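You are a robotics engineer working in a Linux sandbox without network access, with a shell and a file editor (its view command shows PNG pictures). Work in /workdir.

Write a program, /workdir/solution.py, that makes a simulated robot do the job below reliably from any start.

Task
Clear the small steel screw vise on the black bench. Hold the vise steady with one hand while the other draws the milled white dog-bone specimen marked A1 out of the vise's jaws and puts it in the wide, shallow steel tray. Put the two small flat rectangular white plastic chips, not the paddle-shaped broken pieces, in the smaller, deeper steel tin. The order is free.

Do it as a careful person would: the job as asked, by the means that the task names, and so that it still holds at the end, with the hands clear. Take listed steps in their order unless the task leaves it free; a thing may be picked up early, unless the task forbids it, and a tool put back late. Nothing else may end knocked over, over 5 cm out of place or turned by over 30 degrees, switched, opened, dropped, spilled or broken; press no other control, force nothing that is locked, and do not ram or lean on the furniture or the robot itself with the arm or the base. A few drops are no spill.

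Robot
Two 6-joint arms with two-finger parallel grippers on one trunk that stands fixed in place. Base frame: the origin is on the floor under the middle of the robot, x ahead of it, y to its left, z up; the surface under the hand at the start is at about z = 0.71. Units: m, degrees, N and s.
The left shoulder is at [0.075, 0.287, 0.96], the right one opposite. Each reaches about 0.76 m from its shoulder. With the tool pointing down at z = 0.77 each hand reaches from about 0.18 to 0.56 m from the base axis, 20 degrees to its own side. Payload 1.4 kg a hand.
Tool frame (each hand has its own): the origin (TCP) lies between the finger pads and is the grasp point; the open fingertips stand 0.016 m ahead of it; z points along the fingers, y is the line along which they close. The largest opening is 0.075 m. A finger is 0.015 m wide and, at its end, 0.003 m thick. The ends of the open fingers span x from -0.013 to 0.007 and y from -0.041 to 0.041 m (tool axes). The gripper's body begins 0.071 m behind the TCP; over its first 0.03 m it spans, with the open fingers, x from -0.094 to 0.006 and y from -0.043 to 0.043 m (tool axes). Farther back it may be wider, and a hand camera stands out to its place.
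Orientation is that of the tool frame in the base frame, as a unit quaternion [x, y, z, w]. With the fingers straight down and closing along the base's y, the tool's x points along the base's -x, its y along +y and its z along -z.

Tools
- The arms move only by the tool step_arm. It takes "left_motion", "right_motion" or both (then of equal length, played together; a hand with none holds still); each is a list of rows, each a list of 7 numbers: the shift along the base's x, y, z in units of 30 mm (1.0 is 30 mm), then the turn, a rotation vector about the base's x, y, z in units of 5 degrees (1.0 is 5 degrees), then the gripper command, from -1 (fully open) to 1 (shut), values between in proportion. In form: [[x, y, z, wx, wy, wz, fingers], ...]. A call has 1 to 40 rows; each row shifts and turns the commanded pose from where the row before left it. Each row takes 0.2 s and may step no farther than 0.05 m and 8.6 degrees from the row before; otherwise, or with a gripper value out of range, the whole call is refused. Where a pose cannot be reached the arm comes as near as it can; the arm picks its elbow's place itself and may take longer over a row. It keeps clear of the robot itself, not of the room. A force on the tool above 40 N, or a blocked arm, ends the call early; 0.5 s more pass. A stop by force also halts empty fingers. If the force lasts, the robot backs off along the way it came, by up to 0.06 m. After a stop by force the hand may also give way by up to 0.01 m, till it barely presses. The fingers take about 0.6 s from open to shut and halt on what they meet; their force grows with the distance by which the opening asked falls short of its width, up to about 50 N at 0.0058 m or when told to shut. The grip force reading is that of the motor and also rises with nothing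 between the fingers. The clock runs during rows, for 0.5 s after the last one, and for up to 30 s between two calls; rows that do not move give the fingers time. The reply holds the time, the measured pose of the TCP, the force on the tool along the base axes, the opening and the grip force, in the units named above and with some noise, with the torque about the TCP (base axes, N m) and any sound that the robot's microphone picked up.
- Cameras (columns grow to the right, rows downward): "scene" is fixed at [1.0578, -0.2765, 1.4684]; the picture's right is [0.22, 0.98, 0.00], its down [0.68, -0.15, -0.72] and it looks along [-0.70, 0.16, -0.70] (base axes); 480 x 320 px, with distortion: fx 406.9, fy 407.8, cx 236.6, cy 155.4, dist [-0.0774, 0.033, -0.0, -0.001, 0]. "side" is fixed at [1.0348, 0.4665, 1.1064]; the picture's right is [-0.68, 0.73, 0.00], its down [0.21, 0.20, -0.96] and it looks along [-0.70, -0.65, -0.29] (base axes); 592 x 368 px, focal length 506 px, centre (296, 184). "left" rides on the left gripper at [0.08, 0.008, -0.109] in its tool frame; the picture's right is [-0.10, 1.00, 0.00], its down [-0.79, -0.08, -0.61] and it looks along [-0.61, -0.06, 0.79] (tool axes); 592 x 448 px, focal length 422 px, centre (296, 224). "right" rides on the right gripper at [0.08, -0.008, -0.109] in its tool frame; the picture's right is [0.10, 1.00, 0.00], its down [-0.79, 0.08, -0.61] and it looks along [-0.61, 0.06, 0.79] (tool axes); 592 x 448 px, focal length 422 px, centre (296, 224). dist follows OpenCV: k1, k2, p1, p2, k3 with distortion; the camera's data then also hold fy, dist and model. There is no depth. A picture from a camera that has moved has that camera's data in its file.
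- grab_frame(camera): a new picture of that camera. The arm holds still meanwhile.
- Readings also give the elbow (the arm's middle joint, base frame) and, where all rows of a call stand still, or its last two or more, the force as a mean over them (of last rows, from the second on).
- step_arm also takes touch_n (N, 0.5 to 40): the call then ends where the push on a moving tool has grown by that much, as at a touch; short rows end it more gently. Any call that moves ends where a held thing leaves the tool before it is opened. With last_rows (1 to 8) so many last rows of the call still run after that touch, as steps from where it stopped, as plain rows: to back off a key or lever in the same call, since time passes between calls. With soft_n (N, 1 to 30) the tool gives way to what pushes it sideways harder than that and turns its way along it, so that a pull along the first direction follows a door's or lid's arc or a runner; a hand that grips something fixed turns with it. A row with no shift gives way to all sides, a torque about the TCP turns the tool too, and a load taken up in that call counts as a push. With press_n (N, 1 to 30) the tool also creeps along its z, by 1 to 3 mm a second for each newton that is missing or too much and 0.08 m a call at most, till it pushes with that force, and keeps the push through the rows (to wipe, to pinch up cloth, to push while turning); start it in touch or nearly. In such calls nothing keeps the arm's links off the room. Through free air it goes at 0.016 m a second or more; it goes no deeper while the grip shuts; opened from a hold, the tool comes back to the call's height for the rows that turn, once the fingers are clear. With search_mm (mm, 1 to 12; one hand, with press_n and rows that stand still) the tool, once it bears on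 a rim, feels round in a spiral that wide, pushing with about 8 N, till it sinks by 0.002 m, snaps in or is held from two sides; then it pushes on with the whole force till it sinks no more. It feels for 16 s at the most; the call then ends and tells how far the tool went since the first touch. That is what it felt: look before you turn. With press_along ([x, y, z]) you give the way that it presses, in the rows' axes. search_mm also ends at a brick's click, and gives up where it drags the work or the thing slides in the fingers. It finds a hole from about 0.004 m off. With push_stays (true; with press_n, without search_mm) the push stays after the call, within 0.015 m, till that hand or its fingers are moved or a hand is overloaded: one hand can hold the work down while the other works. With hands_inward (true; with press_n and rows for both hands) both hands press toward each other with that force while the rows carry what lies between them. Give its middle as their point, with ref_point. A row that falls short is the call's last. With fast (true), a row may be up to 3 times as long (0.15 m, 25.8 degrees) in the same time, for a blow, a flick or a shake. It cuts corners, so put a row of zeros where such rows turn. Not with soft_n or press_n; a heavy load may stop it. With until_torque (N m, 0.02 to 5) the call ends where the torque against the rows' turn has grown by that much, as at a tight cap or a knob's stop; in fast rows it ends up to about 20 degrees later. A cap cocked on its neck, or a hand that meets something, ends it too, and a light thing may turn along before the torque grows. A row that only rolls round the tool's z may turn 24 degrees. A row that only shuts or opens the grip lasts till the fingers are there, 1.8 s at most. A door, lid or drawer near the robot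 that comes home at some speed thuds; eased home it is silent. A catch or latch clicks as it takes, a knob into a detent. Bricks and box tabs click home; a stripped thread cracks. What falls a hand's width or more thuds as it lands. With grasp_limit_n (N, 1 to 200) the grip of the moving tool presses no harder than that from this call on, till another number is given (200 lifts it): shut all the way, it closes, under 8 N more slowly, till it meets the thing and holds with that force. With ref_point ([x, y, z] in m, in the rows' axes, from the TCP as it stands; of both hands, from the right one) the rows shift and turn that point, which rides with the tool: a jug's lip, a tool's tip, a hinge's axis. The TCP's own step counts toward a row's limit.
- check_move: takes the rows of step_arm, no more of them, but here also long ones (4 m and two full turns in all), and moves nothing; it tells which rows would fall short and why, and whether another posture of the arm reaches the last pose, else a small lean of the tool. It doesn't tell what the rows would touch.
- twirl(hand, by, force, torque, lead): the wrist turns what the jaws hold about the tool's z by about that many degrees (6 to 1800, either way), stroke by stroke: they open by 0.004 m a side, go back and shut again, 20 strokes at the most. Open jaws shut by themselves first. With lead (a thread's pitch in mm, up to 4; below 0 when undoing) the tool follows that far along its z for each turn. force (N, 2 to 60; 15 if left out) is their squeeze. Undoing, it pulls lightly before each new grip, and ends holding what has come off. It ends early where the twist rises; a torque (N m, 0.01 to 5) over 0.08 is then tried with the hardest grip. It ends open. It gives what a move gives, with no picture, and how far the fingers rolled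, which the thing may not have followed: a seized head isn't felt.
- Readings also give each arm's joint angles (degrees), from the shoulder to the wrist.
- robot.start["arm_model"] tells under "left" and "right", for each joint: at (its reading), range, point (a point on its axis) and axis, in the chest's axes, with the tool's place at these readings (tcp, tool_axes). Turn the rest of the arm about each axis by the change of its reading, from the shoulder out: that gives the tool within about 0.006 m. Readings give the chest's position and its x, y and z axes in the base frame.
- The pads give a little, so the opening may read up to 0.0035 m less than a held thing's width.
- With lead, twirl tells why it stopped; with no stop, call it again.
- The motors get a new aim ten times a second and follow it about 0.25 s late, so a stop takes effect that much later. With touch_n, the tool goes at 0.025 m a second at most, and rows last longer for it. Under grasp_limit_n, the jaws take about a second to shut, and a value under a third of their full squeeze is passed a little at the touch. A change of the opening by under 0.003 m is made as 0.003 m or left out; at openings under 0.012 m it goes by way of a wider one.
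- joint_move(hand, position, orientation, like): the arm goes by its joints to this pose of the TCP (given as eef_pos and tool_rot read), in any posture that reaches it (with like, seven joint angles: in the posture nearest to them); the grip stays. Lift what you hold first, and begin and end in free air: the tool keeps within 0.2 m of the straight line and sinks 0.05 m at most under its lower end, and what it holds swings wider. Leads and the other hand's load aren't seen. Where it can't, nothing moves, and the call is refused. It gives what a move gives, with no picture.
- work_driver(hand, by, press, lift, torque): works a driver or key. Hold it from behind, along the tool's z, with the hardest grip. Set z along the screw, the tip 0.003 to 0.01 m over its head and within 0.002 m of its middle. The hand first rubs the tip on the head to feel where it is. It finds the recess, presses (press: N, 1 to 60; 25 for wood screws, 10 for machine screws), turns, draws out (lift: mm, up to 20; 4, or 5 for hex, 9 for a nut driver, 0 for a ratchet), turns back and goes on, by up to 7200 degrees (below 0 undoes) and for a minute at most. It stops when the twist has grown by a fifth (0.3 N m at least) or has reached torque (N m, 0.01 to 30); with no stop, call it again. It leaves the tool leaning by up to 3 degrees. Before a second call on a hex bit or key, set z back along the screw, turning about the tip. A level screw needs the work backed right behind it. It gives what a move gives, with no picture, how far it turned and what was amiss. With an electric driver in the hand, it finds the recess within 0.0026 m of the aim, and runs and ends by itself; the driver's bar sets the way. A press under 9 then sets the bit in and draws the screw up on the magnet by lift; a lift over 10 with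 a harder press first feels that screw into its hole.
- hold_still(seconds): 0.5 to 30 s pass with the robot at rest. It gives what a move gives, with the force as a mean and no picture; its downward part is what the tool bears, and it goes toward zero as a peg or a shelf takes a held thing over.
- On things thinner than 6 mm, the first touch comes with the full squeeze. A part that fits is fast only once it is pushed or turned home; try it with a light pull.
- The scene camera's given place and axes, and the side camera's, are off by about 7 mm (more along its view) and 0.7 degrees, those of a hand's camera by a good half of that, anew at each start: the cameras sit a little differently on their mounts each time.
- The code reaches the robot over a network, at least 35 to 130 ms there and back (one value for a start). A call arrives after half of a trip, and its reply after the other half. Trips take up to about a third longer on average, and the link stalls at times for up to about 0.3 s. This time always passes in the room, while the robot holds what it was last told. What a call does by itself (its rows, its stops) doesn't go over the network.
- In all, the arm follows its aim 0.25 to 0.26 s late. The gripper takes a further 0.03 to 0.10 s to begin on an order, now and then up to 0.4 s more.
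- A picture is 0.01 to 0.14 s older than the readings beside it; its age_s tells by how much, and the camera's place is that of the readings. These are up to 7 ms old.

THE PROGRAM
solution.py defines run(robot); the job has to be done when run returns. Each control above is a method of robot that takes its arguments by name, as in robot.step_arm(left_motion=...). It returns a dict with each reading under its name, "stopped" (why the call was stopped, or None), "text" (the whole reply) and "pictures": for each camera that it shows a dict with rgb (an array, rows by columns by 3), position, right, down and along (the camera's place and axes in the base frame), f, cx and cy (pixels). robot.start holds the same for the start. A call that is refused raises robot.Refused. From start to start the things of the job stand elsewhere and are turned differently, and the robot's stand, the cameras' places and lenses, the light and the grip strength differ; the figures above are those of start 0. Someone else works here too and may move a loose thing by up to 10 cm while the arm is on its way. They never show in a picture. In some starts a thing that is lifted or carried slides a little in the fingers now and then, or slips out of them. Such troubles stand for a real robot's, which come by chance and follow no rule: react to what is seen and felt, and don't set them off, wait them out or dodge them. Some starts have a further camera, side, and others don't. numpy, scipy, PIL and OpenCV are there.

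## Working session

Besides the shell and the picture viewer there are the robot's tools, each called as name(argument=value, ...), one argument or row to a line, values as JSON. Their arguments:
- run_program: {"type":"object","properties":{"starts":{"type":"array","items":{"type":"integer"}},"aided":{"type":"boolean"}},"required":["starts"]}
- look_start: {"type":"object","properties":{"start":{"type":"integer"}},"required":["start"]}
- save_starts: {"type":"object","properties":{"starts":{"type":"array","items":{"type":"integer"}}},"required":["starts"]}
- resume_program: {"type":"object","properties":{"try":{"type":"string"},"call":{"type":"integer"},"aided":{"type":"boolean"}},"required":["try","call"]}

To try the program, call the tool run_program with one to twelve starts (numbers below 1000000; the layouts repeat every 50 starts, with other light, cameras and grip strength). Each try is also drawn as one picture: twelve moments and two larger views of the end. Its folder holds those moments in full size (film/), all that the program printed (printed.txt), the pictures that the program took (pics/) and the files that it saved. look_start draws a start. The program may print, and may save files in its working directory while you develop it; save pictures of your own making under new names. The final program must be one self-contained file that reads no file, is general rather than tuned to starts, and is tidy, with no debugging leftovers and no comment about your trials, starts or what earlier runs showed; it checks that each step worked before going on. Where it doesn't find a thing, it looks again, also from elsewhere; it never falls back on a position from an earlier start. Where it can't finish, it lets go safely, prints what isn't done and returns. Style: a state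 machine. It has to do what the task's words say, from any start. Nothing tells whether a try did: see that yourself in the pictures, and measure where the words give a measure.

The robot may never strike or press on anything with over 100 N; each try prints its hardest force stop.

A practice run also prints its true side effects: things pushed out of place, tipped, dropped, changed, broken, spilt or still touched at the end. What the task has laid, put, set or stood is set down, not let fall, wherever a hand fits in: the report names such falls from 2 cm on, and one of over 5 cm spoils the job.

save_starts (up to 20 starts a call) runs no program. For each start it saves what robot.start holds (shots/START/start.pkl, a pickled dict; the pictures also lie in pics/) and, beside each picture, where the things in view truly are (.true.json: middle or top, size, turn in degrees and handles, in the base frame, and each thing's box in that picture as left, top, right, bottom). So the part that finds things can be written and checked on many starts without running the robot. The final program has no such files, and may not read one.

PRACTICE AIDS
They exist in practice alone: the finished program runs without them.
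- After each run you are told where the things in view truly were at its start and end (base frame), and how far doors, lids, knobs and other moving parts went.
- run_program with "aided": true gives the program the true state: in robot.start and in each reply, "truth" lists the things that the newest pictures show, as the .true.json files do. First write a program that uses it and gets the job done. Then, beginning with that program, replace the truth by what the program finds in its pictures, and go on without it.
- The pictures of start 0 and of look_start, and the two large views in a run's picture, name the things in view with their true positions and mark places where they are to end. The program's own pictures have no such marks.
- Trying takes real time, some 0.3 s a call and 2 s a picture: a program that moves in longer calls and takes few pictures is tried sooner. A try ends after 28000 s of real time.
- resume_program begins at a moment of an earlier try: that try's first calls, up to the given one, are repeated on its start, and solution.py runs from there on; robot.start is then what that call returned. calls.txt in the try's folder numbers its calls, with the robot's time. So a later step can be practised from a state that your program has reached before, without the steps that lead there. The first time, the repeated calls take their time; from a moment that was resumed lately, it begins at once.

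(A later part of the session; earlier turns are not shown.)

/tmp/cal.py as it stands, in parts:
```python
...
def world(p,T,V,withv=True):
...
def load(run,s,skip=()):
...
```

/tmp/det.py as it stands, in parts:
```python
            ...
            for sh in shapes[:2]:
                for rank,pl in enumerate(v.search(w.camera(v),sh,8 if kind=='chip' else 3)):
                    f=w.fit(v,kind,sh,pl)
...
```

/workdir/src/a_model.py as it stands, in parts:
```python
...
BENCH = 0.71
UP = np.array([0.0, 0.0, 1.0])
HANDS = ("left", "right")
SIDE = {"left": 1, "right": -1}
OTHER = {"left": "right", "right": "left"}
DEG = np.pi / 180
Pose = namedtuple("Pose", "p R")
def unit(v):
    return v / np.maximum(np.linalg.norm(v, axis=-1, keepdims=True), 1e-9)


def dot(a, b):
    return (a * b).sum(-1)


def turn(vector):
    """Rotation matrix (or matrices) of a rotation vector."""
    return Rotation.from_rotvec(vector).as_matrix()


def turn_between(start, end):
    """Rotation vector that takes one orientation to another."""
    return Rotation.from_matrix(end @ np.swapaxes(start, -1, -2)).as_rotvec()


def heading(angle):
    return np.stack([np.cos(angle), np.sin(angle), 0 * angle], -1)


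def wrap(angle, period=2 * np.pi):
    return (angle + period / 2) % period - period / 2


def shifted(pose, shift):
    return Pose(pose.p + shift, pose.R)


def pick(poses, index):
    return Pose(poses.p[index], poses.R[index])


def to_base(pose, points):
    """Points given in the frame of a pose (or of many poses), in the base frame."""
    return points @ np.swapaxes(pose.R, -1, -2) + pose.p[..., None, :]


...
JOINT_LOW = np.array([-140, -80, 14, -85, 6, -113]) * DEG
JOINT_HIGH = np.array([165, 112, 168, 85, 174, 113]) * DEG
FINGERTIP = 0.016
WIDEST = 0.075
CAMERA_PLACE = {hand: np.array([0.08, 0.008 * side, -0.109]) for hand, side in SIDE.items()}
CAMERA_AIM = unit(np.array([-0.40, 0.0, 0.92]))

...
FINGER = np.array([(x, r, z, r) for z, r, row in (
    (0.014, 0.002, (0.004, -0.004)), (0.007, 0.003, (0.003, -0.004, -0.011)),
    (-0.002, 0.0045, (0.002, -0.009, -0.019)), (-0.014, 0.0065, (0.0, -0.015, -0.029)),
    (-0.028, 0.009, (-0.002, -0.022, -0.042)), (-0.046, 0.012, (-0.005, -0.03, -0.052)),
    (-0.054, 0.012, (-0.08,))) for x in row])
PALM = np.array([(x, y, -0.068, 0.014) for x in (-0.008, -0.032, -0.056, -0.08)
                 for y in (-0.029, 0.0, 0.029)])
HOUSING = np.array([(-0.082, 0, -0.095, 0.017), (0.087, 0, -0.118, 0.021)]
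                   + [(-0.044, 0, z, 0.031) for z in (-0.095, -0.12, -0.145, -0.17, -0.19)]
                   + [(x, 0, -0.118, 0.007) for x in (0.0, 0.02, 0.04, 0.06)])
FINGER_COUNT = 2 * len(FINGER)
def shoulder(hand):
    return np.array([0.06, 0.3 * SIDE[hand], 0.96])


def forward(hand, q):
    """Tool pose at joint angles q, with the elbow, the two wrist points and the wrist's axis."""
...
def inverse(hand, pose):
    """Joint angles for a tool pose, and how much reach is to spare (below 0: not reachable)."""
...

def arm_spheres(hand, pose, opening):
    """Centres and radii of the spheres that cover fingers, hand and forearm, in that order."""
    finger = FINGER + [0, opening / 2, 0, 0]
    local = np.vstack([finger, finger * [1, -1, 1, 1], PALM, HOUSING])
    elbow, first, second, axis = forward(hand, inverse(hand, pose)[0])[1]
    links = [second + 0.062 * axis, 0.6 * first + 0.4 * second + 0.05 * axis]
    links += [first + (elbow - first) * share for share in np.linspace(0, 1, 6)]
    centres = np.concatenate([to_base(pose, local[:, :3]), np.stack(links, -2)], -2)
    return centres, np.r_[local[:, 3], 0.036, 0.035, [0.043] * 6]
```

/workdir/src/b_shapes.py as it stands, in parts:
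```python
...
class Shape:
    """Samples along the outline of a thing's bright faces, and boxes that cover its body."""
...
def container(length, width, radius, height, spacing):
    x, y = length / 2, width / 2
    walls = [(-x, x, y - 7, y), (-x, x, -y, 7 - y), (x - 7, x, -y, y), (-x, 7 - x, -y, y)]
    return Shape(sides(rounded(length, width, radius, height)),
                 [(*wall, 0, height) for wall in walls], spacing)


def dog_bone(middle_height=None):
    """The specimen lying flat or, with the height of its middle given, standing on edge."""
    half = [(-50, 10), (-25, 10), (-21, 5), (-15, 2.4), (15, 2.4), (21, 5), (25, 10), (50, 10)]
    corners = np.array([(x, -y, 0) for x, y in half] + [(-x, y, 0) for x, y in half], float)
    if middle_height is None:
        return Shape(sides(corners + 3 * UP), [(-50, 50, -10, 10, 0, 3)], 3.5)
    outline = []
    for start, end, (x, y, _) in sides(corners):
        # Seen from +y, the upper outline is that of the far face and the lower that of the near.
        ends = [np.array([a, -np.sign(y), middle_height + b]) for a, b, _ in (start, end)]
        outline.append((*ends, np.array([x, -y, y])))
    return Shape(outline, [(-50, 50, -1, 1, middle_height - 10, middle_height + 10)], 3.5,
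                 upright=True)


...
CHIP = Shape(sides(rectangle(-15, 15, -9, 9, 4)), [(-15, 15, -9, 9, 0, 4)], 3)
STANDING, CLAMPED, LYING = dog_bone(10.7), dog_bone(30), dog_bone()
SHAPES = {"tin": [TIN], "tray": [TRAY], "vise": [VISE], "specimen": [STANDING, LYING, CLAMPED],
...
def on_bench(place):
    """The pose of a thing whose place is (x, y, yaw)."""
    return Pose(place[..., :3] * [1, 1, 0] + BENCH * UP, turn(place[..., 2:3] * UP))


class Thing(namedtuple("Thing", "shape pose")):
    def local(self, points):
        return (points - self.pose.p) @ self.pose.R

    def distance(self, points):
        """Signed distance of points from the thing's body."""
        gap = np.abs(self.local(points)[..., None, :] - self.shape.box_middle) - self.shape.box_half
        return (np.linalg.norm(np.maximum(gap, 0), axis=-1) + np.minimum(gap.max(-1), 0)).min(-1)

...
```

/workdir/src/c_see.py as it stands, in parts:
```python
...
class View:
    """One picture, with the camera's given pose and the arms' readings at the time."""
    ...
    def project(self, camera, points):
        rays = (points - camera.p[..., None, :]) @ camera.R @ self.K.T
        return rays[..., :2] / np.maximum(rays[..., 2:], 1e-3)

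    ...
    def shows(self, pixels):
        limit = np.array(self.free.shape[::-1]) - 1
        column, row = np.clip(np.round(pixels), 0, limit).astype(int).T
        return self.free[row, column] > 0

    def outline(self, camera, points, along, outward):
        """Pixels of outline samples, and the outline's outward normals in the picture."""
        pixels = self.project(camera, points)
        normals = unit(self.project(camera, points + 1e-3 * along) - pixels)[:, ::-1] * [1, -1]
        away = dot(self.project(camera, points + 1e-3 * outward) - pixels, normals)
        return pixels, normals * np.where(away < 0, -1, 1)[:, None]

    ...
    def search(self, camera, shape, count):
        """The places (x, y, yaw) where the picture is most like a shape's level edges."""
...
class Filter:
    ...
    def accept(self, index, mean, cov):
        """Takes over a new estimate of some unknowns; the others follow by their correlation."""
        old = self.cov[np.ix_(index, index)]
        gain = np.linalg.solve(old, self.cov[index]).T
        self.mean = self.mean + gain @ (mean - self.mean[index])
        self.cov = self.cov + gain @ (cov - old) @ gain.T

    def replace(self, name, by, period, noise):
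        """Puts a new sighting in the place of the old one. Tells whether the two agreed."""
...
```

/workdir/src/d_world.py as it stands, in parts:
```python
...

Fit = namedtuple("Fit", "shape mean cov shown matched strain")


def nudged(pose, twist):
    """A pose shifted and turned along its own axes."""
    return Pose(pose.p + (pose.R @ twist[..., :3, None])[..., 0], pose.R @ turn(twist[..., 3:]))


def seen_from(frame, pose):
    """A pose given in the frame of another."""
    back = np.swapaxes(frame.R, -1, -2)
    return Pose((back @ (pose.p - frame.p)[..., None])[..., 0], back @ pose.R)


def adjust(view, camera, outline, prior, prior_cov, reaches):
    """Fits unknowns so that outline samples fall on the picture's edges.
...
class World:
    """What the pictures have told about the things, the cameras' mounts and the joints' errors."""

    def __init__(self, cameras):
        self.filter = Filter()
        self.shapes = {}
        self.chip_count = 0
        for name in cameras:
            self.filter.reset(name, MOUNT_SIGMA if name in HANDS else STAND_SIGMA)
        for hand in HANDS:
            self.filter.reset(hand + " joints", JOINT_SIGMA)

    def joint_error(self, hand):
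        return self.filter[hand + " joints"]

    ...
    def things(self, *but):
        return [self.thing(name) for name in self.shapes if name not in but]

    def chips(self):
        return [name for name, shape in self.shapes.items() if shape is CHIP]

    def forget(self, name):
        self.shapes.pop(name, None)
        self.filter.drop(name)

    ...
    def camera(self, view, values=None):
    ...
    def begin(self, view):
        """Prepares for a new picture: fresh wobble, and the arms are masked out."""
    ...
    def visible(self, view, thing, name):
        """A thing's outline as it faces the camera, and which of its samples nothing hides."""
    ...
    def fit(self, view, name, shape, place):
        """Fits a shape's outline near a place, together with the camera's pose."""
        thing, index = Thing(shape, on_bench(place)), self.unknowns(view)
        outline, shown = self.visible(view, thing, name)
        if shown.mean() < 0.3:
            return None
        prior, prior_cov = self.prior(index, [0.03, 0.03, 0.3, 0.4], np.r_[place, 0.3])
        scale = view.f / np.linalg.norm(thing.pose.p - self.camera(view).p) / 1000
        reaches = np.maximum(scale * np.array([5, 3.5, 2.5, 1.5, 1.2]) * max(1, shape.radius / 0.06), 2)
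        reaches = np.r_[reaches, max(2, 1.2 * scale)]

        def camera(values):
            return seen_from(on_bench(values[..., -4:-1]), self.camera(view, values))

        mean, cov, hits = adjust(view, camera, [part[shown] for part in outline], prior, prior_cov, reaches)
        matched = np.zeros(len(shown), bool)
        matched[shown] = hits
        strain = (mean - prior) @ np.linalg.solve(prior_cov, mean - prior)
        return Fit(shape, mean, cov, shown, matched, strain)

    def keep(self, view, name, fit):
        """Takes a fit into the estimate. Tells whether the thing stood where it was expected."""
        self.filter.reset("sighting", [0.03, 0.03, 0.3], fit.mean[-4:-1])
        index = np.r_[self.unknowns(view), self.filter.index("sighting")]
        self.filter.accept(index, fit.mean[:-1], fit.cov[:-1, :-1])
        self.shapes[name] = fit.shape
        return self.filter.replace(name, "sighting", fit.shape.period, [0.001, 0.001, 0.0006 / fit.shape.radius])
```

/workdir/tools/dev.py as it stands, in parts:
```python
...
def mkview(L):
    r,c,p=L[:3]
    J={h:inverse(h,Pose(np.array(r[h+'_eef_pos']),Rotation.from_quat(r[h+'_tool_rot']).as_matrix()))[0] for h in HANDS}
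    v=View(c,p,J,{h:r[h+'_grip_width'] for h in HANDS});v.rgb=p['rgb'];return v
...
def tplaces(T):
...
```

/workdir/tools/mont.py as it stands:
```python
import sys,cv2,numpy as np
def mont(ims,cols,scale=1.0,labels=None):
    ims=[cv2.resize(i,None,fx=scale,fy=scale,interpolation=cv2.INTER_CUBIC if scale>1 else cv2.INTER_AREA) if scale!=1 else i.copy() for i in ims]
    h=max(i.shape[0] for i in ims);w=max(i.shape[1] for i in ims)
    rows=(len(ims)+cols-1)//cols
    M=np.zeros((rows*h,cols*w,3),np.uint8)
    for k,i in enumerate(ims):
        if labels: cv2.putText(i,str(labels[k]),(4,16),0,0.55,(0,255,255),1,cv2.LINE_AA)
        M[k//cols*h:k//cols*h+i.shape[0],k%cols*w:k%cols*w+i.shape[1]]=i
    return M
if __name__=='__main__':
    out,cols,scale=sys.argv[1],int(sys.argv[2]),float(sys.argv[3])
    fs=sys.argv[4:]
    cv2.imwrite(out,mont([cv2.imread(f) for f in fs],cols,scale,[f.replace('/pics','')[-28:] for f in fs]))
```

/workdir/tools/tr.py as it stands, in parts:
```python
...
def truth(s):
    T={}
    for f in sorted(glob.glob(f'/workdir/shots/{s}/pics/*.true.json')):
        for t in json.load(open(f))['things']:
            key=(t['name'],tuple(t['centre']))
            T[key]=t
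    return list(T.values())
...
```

View /workdir/v/a.png

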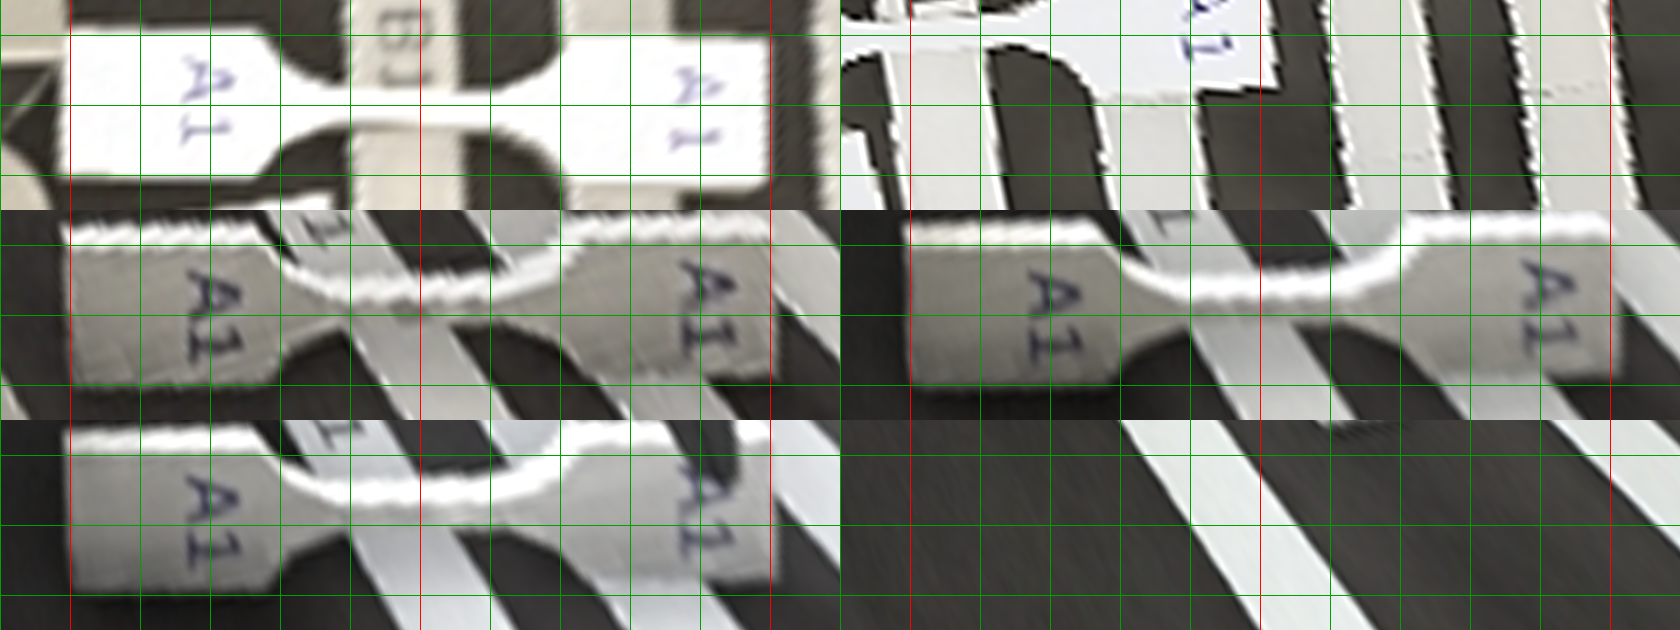

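```bash
cd /workdir && python3 - <<'EOF'
s=open('src/b_shapes.py').read()
s=s.replace('''    half = [(-50, 10), (-25, 10), (-21, 5), (-15, 2.4), (15, 2.4), (21, 5), (25, 10), (50, 10)]
''','''    half = [(10, 2.2), (14.5, 3.1), (19, 5.6), (22.5, 10), (50, 10)]
    half = [(-x, y) for x, y in half[::-1]] + half
''').replace('dog_bone(10.7)','dog_bone(10.8)')
open('src/b_shapes.py','w').write(s)
EOF
sed -i "s/8 if kind=='chip' else 3/10 if kind in('chip','specimen') else 3/" /tmp/det.py
(python3 /tmp/det.py /tmp/o1.pkl 1 2 3 5 8 >/tmp/d1.txt & python3 /tmp/det.py /tmp/o2.pkl 11 15 20 24 25 >/tmp/d2.txt; wait)
cat > /tmp/st.py <<'EOF'
import pickle,numpy as np
np.set_printoptions(precision=2,suppress=True,linewidth=200)
O=pickle.load(open('/tmp/o1.pkl','rb'))+pickle.load(open('/tmp/o2.pkl','rb'))
for kind in('tin','tray','vise','specimen','chip'):
  for cams in(('scene',),('side',),('left','right')):
    S=[o for o in O if o[3]==kind and o[2] in cams]
    best={}
    for o in S:
        if o[4]:
            k=(o[0],o[1],round(o[10],2) if kind=='chip' else 0)
            if k not in best or o[7]>best[k][7]:best[k]=o
    T=sorted(best.values(),key=lambda o:o[7]);F=sorted([o for o in S if not o[4]],key=lambda o:-o[7])
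    f=lambda o:f'{o[7]:.2f}/{o[6]:.1f}'+(f'/{o[9]:.1f}' if kind=='chip' else'')+(f'[{o[0]},{o[1]}]' if len(cams)>1 else'')
    print(kind,cams[0],len(T),'maxrank',max([o[5] for o in T]+[0]),'maxstrain',round(max([o[8] for o in T]+[0]),1),'\n   T',*map(f,T[:9]),'med',T and round(T[len(T)//2][7],2),'\n   F',*map(f,F[:8]))
EOF
python3 /tmp/st.py
```

```text
tin scene 10 maxrank 1 maxstrain 0.7 
   T 0.71/1.0 0.77/1.0 0.96/1.0 0.96/1.0 0.98/1.0 1.00/1.0 1.00/1.0 1.00/1.0 1.00/1.0 med 1.0 
   F 0.79/1.0 0.78/1.0 0.70/1.0 0.69/1.0 0.69/1.0 0.47/1.0
tin side 6 maxrank 0 maxstrain 0.9 
   T 0.96/1.0 0.98/1.0 0.99/1.0 0.99/1.0 1.00/1.0 1.00/0.9 med 0.99 
   F 0.84/0.7 0.79/1.0 0.78/1.0 0.78/1.0 0.76/1.0 0.74/1.0 0.71/1.0 0.71/1.0
tin left 13 maxrank 1 maxstrain 8.1 
   T 0.87/1.0[5,5] 0.88/0.8[15,8] 0.93/0.8[11,8] 0.95/1.0[15,5] 0.98/1.0[20,5] 0.99/1.0[3,5] 1.00/1.0[1,5] 1.00/1.0[2,5] 1.00/1.0[8,5] med 1.0 
   F 0.96/0.5[25,6] 0.93/0.6[1,6] 0.86/0.6[1,6] 0.82/0.4[24,8] 0.82/0.7[1,6] 0.79/1.0[1,5] 0.72/1.0[5,2] 0.69/1.0[3,2]
tray scene 10 maxrank 0 maxstrain 2.0 
   T 0.71/1.0 0.72/1.0 0.72/1.0 0.75/1.0 0.82/1.0 0.94/1.0 1.00/1.0 1.00/1.0 1.00/1.0 med 0.94 
   F
tray side 8 maxrank 0 maxstrain 1.8 
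   T 0.80/1.0 0.81/1.0 0.99/1.0 1.00/1.0 1.00/1.0 1.00/1.0 1.00/1.0 1.00/1.0 med 1.0 
   F 0.64/1.0 0.61/1.0 0.60/1.0 0.58/1.0 0.56/1.0 0.46/0.9 0.41/0.8 0.36/0.9
tray left 12 maxrank 1 maxstrain 2.6 
   T 0.94/0.6[25,6] 0.98/0.9[25,2] 0.98/0.9[2,2] 0.99/0.9[20,2] 0.99/0.9[5,2] 1.00/0.9[1,2] 1.00/0.7[1,6] 1.00/0.9[3,2] 1.00/0.9[8,2] med 1.0 
   F 0.92/0.3[20,7] 0.89/0.3[2,7] 0.86/0.3[20,7] 0.86/0.3[20,7] 0.81/0.3[24,7] 0.81/0.3[24,7] 0.74/0.3[20,8] 0.73/0.9[11,2]
vise scene 10 maxrank 2 maxstrain 1.3 
   T 0.89/0.9 0.91/0.9 0.92/0.8 0.92/0.9 0.93/0.9 0.94/0.9 0.95/0.9 0.96/0.8 0.96/0.8 med 0.94 
   F 0.54/0.8 0.48/0.9 0.48/0.8 0.44/0.8 0.40/0.8 0.31/0.9
vise side 8 maxrank 1 maxstrain 0.8 
   T 0.86/0.8 0.89/0.8 0.90/0.7 0.91/0.7 0.92/0.7 0.95/0.6 0.95/0.6 0.96/0.8 med 0.92 
   F 0.54/0.8 0.54/0.8 0.52/0.8 0.50/0.6 0.49/0.8 0.48/0.6 0.45/0.6 0.44/0.7
vise left 44 maxrank 2 maxstrain 6.0 
   T 0.35/0.6[5,5] 0.55/0.3[24,8] 0.63/0.4[25,7] 0.81/0.3[20,7] 0.84/0.5[8,2] 0.86/0.3[2,7] 0.89/0.5[3,7] 0.90/0.7[25,6] 0.91/0.7[25,8] med 0.95 
   F 0.75/0.7[5,6] 0.74/0.7[5,8] 0.56/0.7[5,7] 0.48/0.8[5,6] 0.45/0.7[15,5] 0.41/0.8[20,5] 0.40/0.6[2,2] 0.39/0.7[3,7]
specimen scene 1 maxrank 3 maxstrain 3.1 
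   T 0.69/1.0 med 0.69 
   F 1.00/0.4 1.00/0.4 1.00/0.3 1.00/0.4 1.00/0.5 0.95/0.5 0.95/0.5 0.94/0.5
specimen side 0 maxrank 0 maxstrain 0 
   T med [] 
   F 1.00/1.0 1.00/1.0 1.00/1.0 1.00/1.0 1.00/1.0 1.00/0.3 1.00/0.5 1.00/0.5
specimen left 26 maxrank 9 maxstrain 2.5 
   T 0.61/1.0[2,8] 0.62/0.9[25,6] 0.62/0.9[8,7] 0.63/0.6[11,7] 0.64/1.0[15,5] 0.65/1.0[1,8] 0.68/1.0[24,3] 0.68/1.0[25,8] 0.68/0.9[24,6] med 0.73 
   F 1.00/1.0[11,6] 1.00/0.9[20,6] 1.00/0.4[20,8] 0.98/0.8[8,6] 0.98/0.7[5,2] 0.98/0.7[2,6] 0.97/1.0[3,6] 0.97/1.0[11,6]
chip scene 13 maxrank 5 maxstrain 0.3 
   T 0.97/1.0/0.8 1.00/1.0/1.0 1.00/1.0/1.0 1.00/1.0/1.0 1.00/1.0/1.0 1.00/1.0/1.0 1.00/1.0/1.0 1.00/1.0/1.0 1.00/1.0/1.0 med 1.0 
   F 1.00/1.0/1.0 1.00/0.4/0.0 1.00/1.0/1.0 1.00/1.0/1.0 0.97/1.0/0.8 0.97/1.0/0.8 0.97/1.0/0.8 0.94/1.0/0.7
chip side 13 maxrank 6 maxstrain 0.9 
   T 0.90/1.0/0.5 0.94/1.0/0.7 1.00/1.0/1.0 1.00/1.0/1.0 1.00/1.0/1.0 1.00/1.0/1.0 1.00/1.0/1.0 1.00/1.0/1.0 1.00/1.0/1.0 med 1.0 
   F 1.00/1.0/1.0 1.00/1.0/1.0 1.00/1.0/1.0 1.00/1.0/1.0 0.97/1.0/0.8 0.97/1.0/0.8 0.97/1.0/0.8 0.94/1.0/0.7
chip left 46 maxrank 8 maxstrain 8.3 
   T 0.50/1.0/0.0[11,8] 0.83/0.6/0.0[2,2] 0.88/1.0/0.3[2,8] 0.88/1.0/0.6[24,8] 0.90/0.9/0.6[1,8] 0.92/0.8/0.0[2,4] 0.92/0.8/0.0[8,8] 0.94/1.0/0.7[5,5] 0.94/1.0/0.8[8,5] med 1.0 
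   F 1.00/0.8/0.0[1,6] 1.00/0.5/0.0[1,7] 1.00/0.3/0.0[2,6] 1.00/0.4/0.0[2,7] 1.00/1.0/1.0[3,4] 1.00/0.4/0.0[3,7] 1.00/1.0/1.0[5,6] 1.00/1.0/1.0[8,4]
```

```bash
cd /workdir && cat > /tmp/det2.py <<'EOF'
exec(open('/workdir/tools/dev.py').read())
cv2.setNumThreads(1);from tr import truth
kind=sys.argv[1];R=[]
for s in (1,2,3,5,8,11,15,20,24,25):
    Ls=pickle.load(open(f'runs/007_start{s}/log.pkl','rb'));w=World(['left','right','scene','side']);TP=tplaces(truth(s))
    for k,L in enumerate(Ls[2:]):
        v=mkview(L);w.begin(v)
        for kd in('tray','tin','vise'):
            F=[f for pl in v.search(w.camera(v),SHAPES[kd][0],3) for f in [w.fit(v,kd,SHAPES[kd][0],pl)] if f and f.shown.mean()>.6 and f.matched.sum()/f.shown.sum()>(.87 if k else .7)]
            if F:w.keep(v,kd,max(F,key=lambda f:f.matched.mean()))
        if k<2:continue
        seen=[]
        for sh in SHAPES[kind][:2]:
            for pl in v.search(w.camera(v),sh,10):
                f=w.fit(v,kind,sh,pl)
                if not f or f.shown.mean()<.7:continue
                p=f.mean[-4:-1];th=Thing(sh,on_bench(p));off=np.degrees(np.arcsin(abs(unit(th.local(w.camera(v).p))[1])))
                if sh.upright and off<15 or any(np.linalg.norm(p[:2]-q[:2])<.003 and a is sh for q,a in seen):continue
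                seen.append((p,sh));err=min(np.linalg.norm(p[:2]-t[:2])+.05*abs(wrap(p[2]-t[2],np.pi)) for kk,t in TP if kk==kind)
                good=err<.025 and(kind=='chip' or (sh is LYING)==(s==5));sc=f.matched.sum()/f.shown.sum()
                if sc<.55:continue
                cam=w.camera(v,f.mean);U=v.project(cam,to_base(th.pose,w.visible(v,th,'')[0][0]));c=U.mean(0);z=140/max(np.ptp(U,axis=0).max(),10)*(1.3 if kind!='chip' else .9)
                im=cv2.warpAffine(v.rgb[...,::-1],np.array([[z,0,105-z*c[0]],[0,z,105-z*c[1]]]),(210,210),flags=cv2.INTER_CUBIC)
                for u,m,a in zip((U-c)*z+105,f.matched,f.shown):cv2.circle(im,(int(u[0]),int(u[1])),1,(0,200,0) if m else(0,0,255) if a else(255,0,0),-1)
                R.append((good,sc,im,f'{"T" if good else "F"}{sc:.2f} {s},{k} {off if sh.upright else 0:.0f}'))
F=sorted([r for r in R if not r[0]],key=lambda r:-r[1])[:18];T=sorted([r for r in R if r[0]],key=lambda r:r[1])[:18]
cv2.imwrite(f'v/{kind}.png',mont([r[2] for r in F+T],9,1,[r[3] for r in F+T]))
EOF
python3 /tmp/det2.py specimen & python3 /tmp/det2.py chip; wait
```

```text
(no output)
```

View /workdir/v/specimen.png

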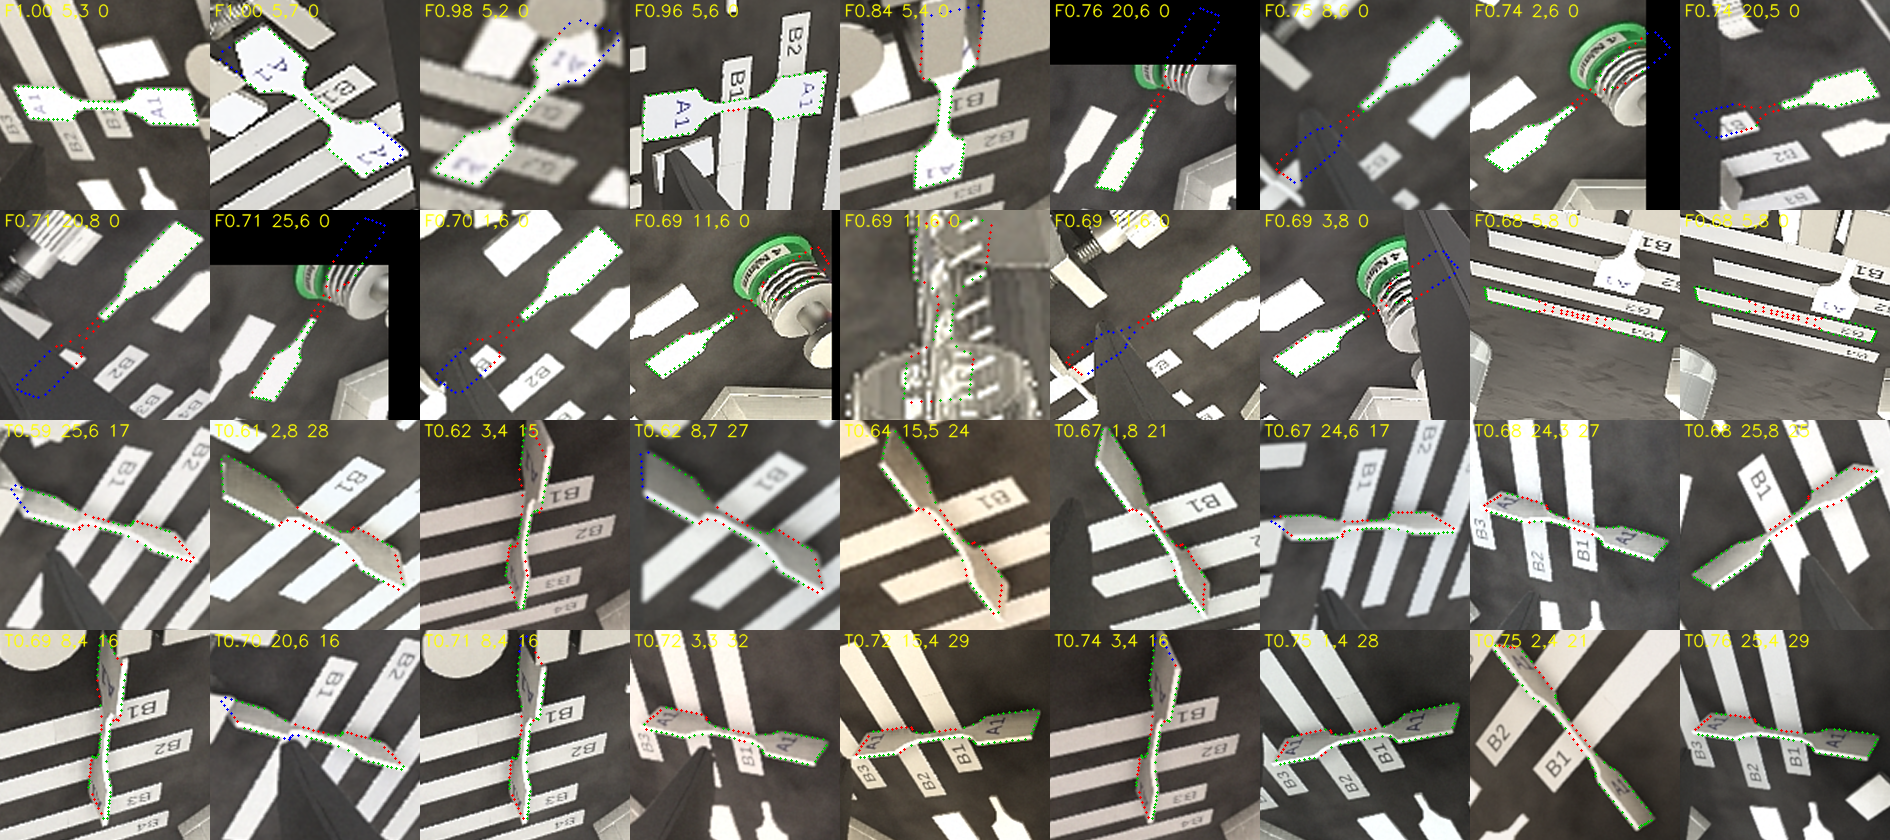

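View /workdir/v/chip.png

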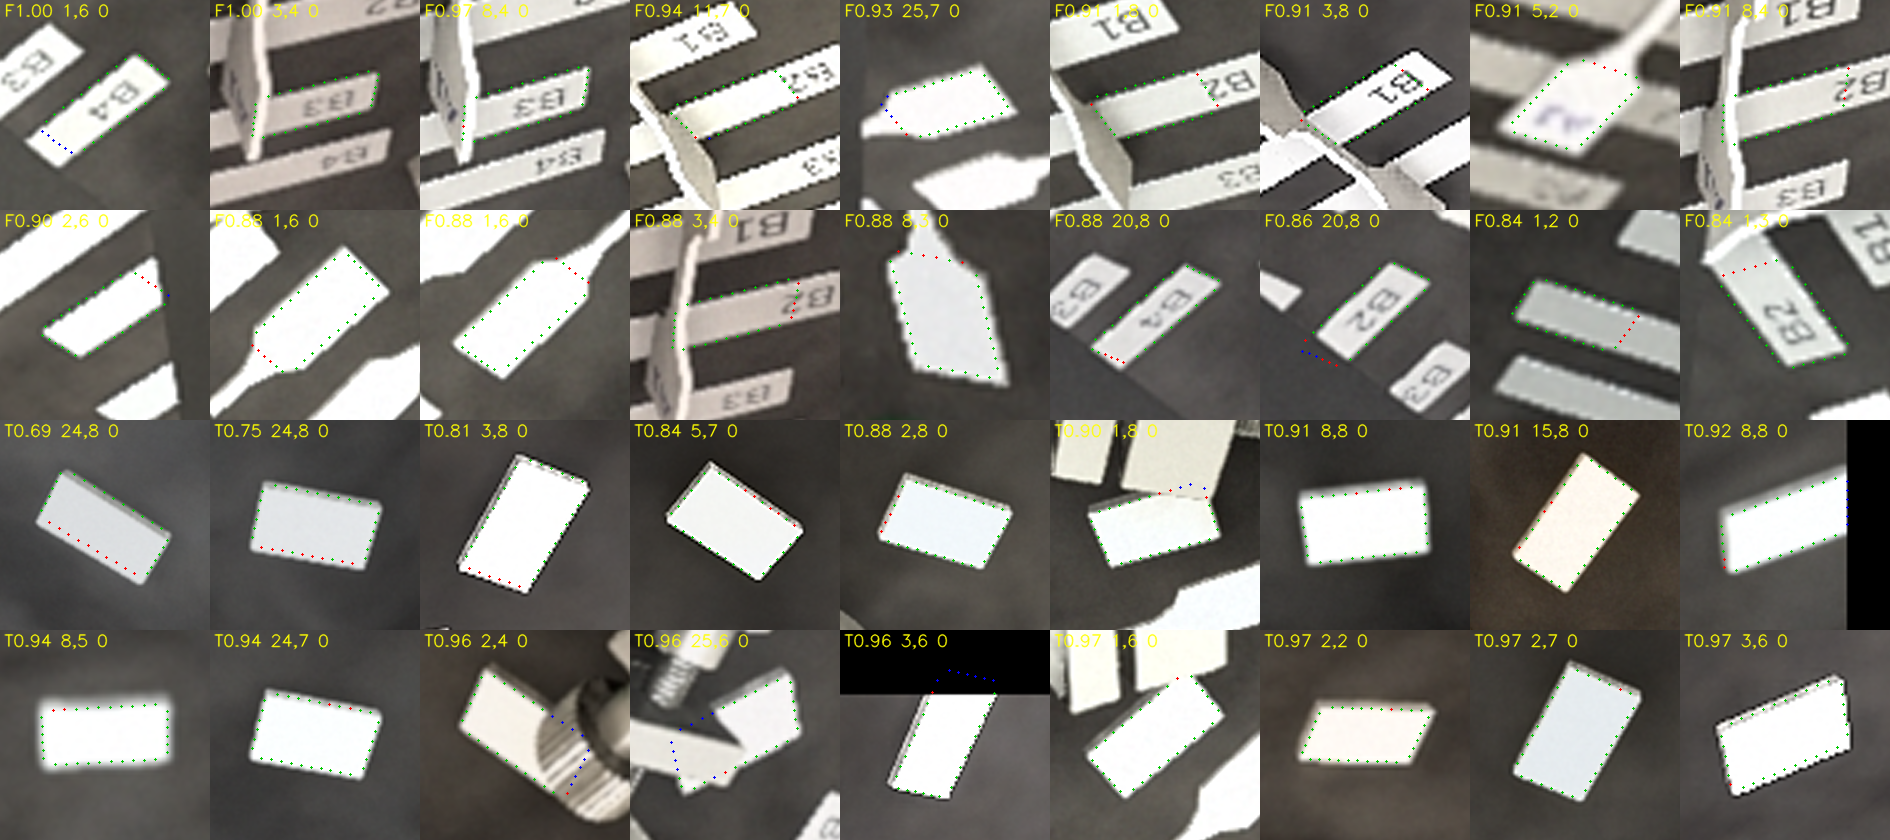

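```bash
cd /workdir && python3 - <<'EOF'
s=open('src/a_model.py').read()
s=s.replace('CAMERA_AIM = unit(np.array([-0.40, 0.0, 0.92]))','CAMERA_AIM = unit(np.array([-0.385, 0.0, 0.923]))')
s=s[:s.index('def arm_spheres')]+'''def arm_spheres(hand, pose, opening):
    """Centres and radii of the spheres that cover fingers, hand and forearm, in that order."""
    local = np.vstack([FINGER, FINGER * [1, -1, 1, 1], PALM, HOUSING])
    spread = np.sign(local[:, 1:2]) * (np.arange(len(local)) < FINGER_COUNT)[:, None] * [0, 0.5, 0]
    centres = to_base(pose, local[:, :3] + spread * np.asarray(opening)[..., None, None])
    elbow, first, second, axis = forward(hand, inverse(hand, pose)[0])[1]
    links = [second + 0.062 * axis, 0.6 * first + 0.4 * second + 0.05 * axis]
    links += [first + (elbow - first) * share for share in np.linspace(0, 1, 6)]
    radii = np.r_[local[:, 3], 0.036, 0.035, [0.043] * 6]
    return np.concatenate([centres, np.stack(links, -2)], -2), radii


def tool_turn(yaw, tilt, lean):
    """Fingers down and closing along y, turned by yaw, with the closing line raised by lean and
    the fingers swung about it by tilt, away from the hand's camera."""
    angles = np.stack([yaw, lean, -tilt], -1)
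    return Rotation.from_euler("ZXY", angles).as_matrix() @ np.diag([-1.0, 1.0, -1.0])


'''
open('src/a_model.py','w').write(s)

s=open('src/c_see.py').read()
s=s.replace('''    def outline(self, camera''','''    def brightness(self, pixels):
        return cv2.remap(self.gray, pixels[None].astype(np.float32), None, cv2.INTER_LINEAR,
                         borderMode=cv2.BORDER_REPLICATE)[0]

    def outline(self, camera''')
open('src/c_see.py','w').write(s)

s=open('src/d_world.py').read()
s=s.replace('''Fit = namedtuple("Fit", "shape mean cov shown matched strain")
''','''

class Fit(namedtuple("Fit", "shape mean cov shown matched strain")):
    """An outline laid on a picture: the estimate, its samples' fate, and how far it strained the prior."""

    @property
    def place(self):
        return self.mean[-4:-1]

    @property
    def score(self):
        return self.matched.sum() / self.shown.sum()


def finger_outline(opening):
    """The two fingers' outline against a light ground, in the tool's frame."""
    inner = np.array([(6, -0.4, 16), (-5.5, -0.4, 16), (-18, -0.4, 2.5), (-36.5, -0.4, -25)])
    outer = np.array([(6, 1.1, 15), (6, 6.2, -13), (6, 11, -25)])
    one = Shape([(a, b, [0, into, 0]) for line, into in ((inner, 1), (outer, -1))
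                 for a, b in zip(line, line[1:])], [], 3)
    parts = (one.points + [0, opening / 2, 0], one.along, one.outward)
    return [np.vstack([part, part * [1, -1, 1]]) for part in parts]
''')
s=s.replace('''        prior, prior_cov = self.prior(index, [0.03, 0.03, 0.3, 0.4], np.r_[place, 0.3])
        scale = view.f / np.linalg.norm(thing.pose.p - self.camera(view).p) / 1000
''','''        scale = view.f / np.linalg.norm(thing.pose.p - self.camera(view).p) / 1000
        bloom = max(0.4, scale * (shape is CHIP))
        prior, prior_cov = self.prior(index, [0.03, 0.03, 0.3, bloom], np.r_[place, 0.3])
''').replace("fit.mean[-4:-1])\n        index","fit.place)\n        index")
s=s.replace('''        self.chip_count = 0
''','''        self.chip_count = 0
        self.last_seen = {}
''').replace('''        return self.filter.replace(name, "sighting", fit.shape.period, [0.001, 0.001, 0.0006 / fit.shape.radius])
''','''        self.last_seen[name] = on_bench(fit.place).p
        noise = [0.001, 0.001, 0.0006 / fit.shape.radius]
        return self.filter.replace(name, "sighting", fit.shape.period, noise)

    def calibrate(self, view):
        """Finds how a hand's camera sits on its mount from the outline of the fingers."""
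        mount = seen_from(forward(view.name, view.joints[view.name])[0], view.given)
        index = self.filter.index(view.name)
        prior, prior_cov = self.prior(index, [0.2], [0.0])
        outline = finger_outline(view.openings[view.name])
        fits = [adjust(view, lambda values: nudged(mount, values[..., :6]), outline, prior, prior_cov,
                       np.r_[first, 10, 7, 5, 3, 3]) for first in ([30, 20, 14], [20, 14], [])]
        mean, cov, matched = max(fits, key=lambda fit: fit[2].sum())
        if matched.reshape(2, -1).mean(1).min() < 0.6:
            return False
        self.filter.accept(index, mean[:6], cov[:6, :6] + 0.01 * prior_cov[:6, :6])
        return True

    def is_chip(self, view, fit):
        """A chip is a blank, bright rectangle of the right size with dark bench along every side."""
        camera, pose = self.camera(view, fit.mean), on_bench(fit.place)
        grid = np.array([(x, y, 4) for x in range(-12, 13, 2) for y in range(-6, 7, 2)]) / 1000
        face = view.brightness(view.project(camera, to_base(pose, grid)))
        facing = CHIP.outward @ pose.R.T @ (camera.p - pose.p) > 0
        around = CHIP.points + 0.003 * CHIP.outward - 0.004 * facing[:, None] * UP
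        dark = view.brightness(view.project(camera, to_base(pose, around))) < 0.6 * np.median(face)
        bloom = fit.mean[-1] * np.linalg.norm(camera.p - pose.p) / view.f
        return (min(dark[CHIP.side == side].mean() for side in range(4)) > 0.7 and dark.mean() > 0.9
                and face.min() > 0.85 * np.median(face) and -0.0005 < bloom < 0.0012)

    def is_specimen(self, view, fit):
        """Both tabs and the neck must show; a standing one must be seen from the side."""
        thing = Thing(fit.shape, on_bench(fit.place))
        part = np.digitize(fit.shape.points[:, 0], [-0.0225, 0.0225])
        if min(fit.matched[part == i].mean() for i in range(3)) < 0.3:
            return False
        if fit.shape is CLAMPED and not ("vise" in self.shapes and self.thing("vise").distance(
                to_base(thing.pose, CLAMPED.points)).min() < 0.002):
            return False
        return not fit.shape.upright or abs(unit(thing.local(self.camera(view).p))[1]) > 0.25

    def convinces(self, view, name, fit, expected):
        """Whether a fit is the thing. Less is asked where the thing was expected."""
        if fit is None or fit.strain > 20:
            return False
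        least = 0.58 if fit.shape.upright else 0.75 if fit.shape in (CHIP, LYING) else 0.85
        if expected:
            return fit.score > least - 0.1 and fit.matched.sum() > 15
        if view.name not in HANDS:
            least = 0.68
        if fit.score < least or fit.shown.mean() < (0.9 if fit.shape is CHIP else 0.6):
            return False
        if name == "specimen":
            return self.is_specimen(view, fit)
        if any(np.linalg.norm(self.filter[other][:2] - fit.place[:2]) < room
               for other, room in (("tray", 0.08), ("tin", 0.045), ("vise", 0.02))
               if other != name and other in self.shapes):
            return False
        return fit.shape is not CHIP or self.is_chip(view, fit)

    def follow(self, view, name):
        """Looks for a known thing where it is expected."""
        place = self.filter[name]
        fit = self.fit(view, name, self.shapes[name], place)
        if self.convinces(view, name, fit, True) and np.linalg.norm((fit.place - place)[:2]) < 0.012:
            self.keep(view, name, fit)
            return True
        return False

    def discover(self, view, name):
        """Searches the whole picture for a thing; gives the convincing fits, best first."""
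        count = 10 if name in ("chip", "specimen") else 3
        fits = [self.fit(view, name, shape, place) for shape in SHAPES[name]
                for place in view.search(self.camera(view), shape, count)]
        return sorted((fit for fit in fits if self.convinces(view, name, fit, False)),
                      key=lambda fit: 0.01 * fit.strain - fit.matched.mean())

    def in_plain_view(self, view, name):
        thing, camera = self.thing(name), self.camera(view)
        sight = camera.p - thing.pose.p
        return (np.linalg.norm(sight) < 0.42 and unit(sight)[2] > 0.45
                and self.visible(view, thing, name)[1].mean() > (0.6 if name == "vise" else 0.85))

    def observe(self, view, wanted):
        """Updates the wanted things from a picture; gives the names of those that it shows."""
        self.begin(view)
        seen = set()
        for name in [name for name in ("tray", "vise", "tin", "specimen") if name in wanted]:
            if name in self.shapes and self.follow(view, name):
                seen.add(name)
                continue
            for fit in self.discover(view, name)[:1]:
                self.keep(view, name, fit)
                seen.add(name)
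        for name in [name for name in self.shapes if name not in seen]:
            if (name in wanted or name in self.chips() and "chip" in wanted) and view.name in HANDS:
                if self.follow(view, name):
                    seen.add(name)
                elif self.in_plain_view(view, name):
                    self.forget(name)
        for place in [fit.place for fit in self.discover(view, "chip")] if "chip" in wanted else []:
            near = [name for name in self.chips() if np.linalg.norm((self.filter[name] - place)[:2]) < 0.017]
            self.chip_count += not near
            name = (near + [f"chip {self.chip_count}"])[0]
            fit = self.fit(view, name, CHIP, place)
            if fit and name not in seen:
                self.keep(view, name, fit)
                seen.add(name)
        return seen


''')
open('src/d_world.py','w').write(s)
EOF
cat > src/e_plan.py <<'EOF'
# ----------------------------------------------------------------------------------- planning

# Where the pads may close on a thing: ranges of x, y and z (mm), the direction of closing and
# how far the hand may be skewed and leant against it (degrees), the width there, how far the
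# fingertips reach past the point (mm), and a cost that ranks the handles.
Handle = namedtuple("Handle", "x y z closing skew lean width depth cost")
HANDLES = {
    VISE: [Handle((22, 22), (50.5, 50.5), (31, 38), 0, 2, 3, 30, 8, 0.0),        # bracket's sides
           Handle((12, 32), (50.5, 50.5), (37, 40), 90, 2, 3, 8.6, 4, 0.6),      # bracket's faces
           Handle((21, 21), (-30, -30), (33, 37), 0, 90, 3, 24.6, 7, 0.1),       # post
           Handle((-30, -20), (2.5, 2.5), (30, 30), 90, 2, 35, 26, 6, 0.1),      # stem
           Handle((14, 14), (-49, 50), (10, 12), 0, 2, 3, 46, 4, 0.4)],          # base plate
    CHIP: [Handle((-9, 9), (0, 0), (0, 0), 90, 22, 0, 18, 0, 0.0),
           Handle((0, 0), (-2, 2), (0, 0), 0, 14, 0, 30, 0, 0.3)],
    LYING: [Handle((-45, -28), (0, 0), (0, 0), 90, 22, 0, 20, 0, 0.0),
            Handle((28, 45), (0, 0), (0, 0), 90, 22, 0, 20, 0, 0.0)],
    **{shape: [Handle(x, (0, 0), (z + 2, z + 6), 90, 28, 20, 2, 6, 0.0) for x in ((-47, -27), (27, 47))]
       for shape, z in ((STANDING, 10), (CLAMPED, 30))}}
UNFIT = 30.0

Grip = namedtuple("Grip", "pose opening width cost")


def minimise(cost, low, high, rng, count=1500):
    """Random search that narrows down on its best samples. Gives the best one and its cost."""
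    low, high = np.array(low, float), np.array(high, float)
    samples = rng.uniform(low, high, (count, len(low)))
    for spread in (0.12, 0.08, 0.05, 0.03, 0.015, 0):
        costs = cost(samples)
        best = samples[np.argsort(costs)[:20]]
        children = np.repeat(best, 12, 0)
        children = children + rng.normal(size=children.shape) * spread * (high - low)
        samples = np.vstack([best, np.clip(children, low, high)])
    return best[0], costs.min()


def shortfall(value, wanted, least):
    """No cost above the wanted value, a cost of 3 at the least, and a prohibitive one below it."""
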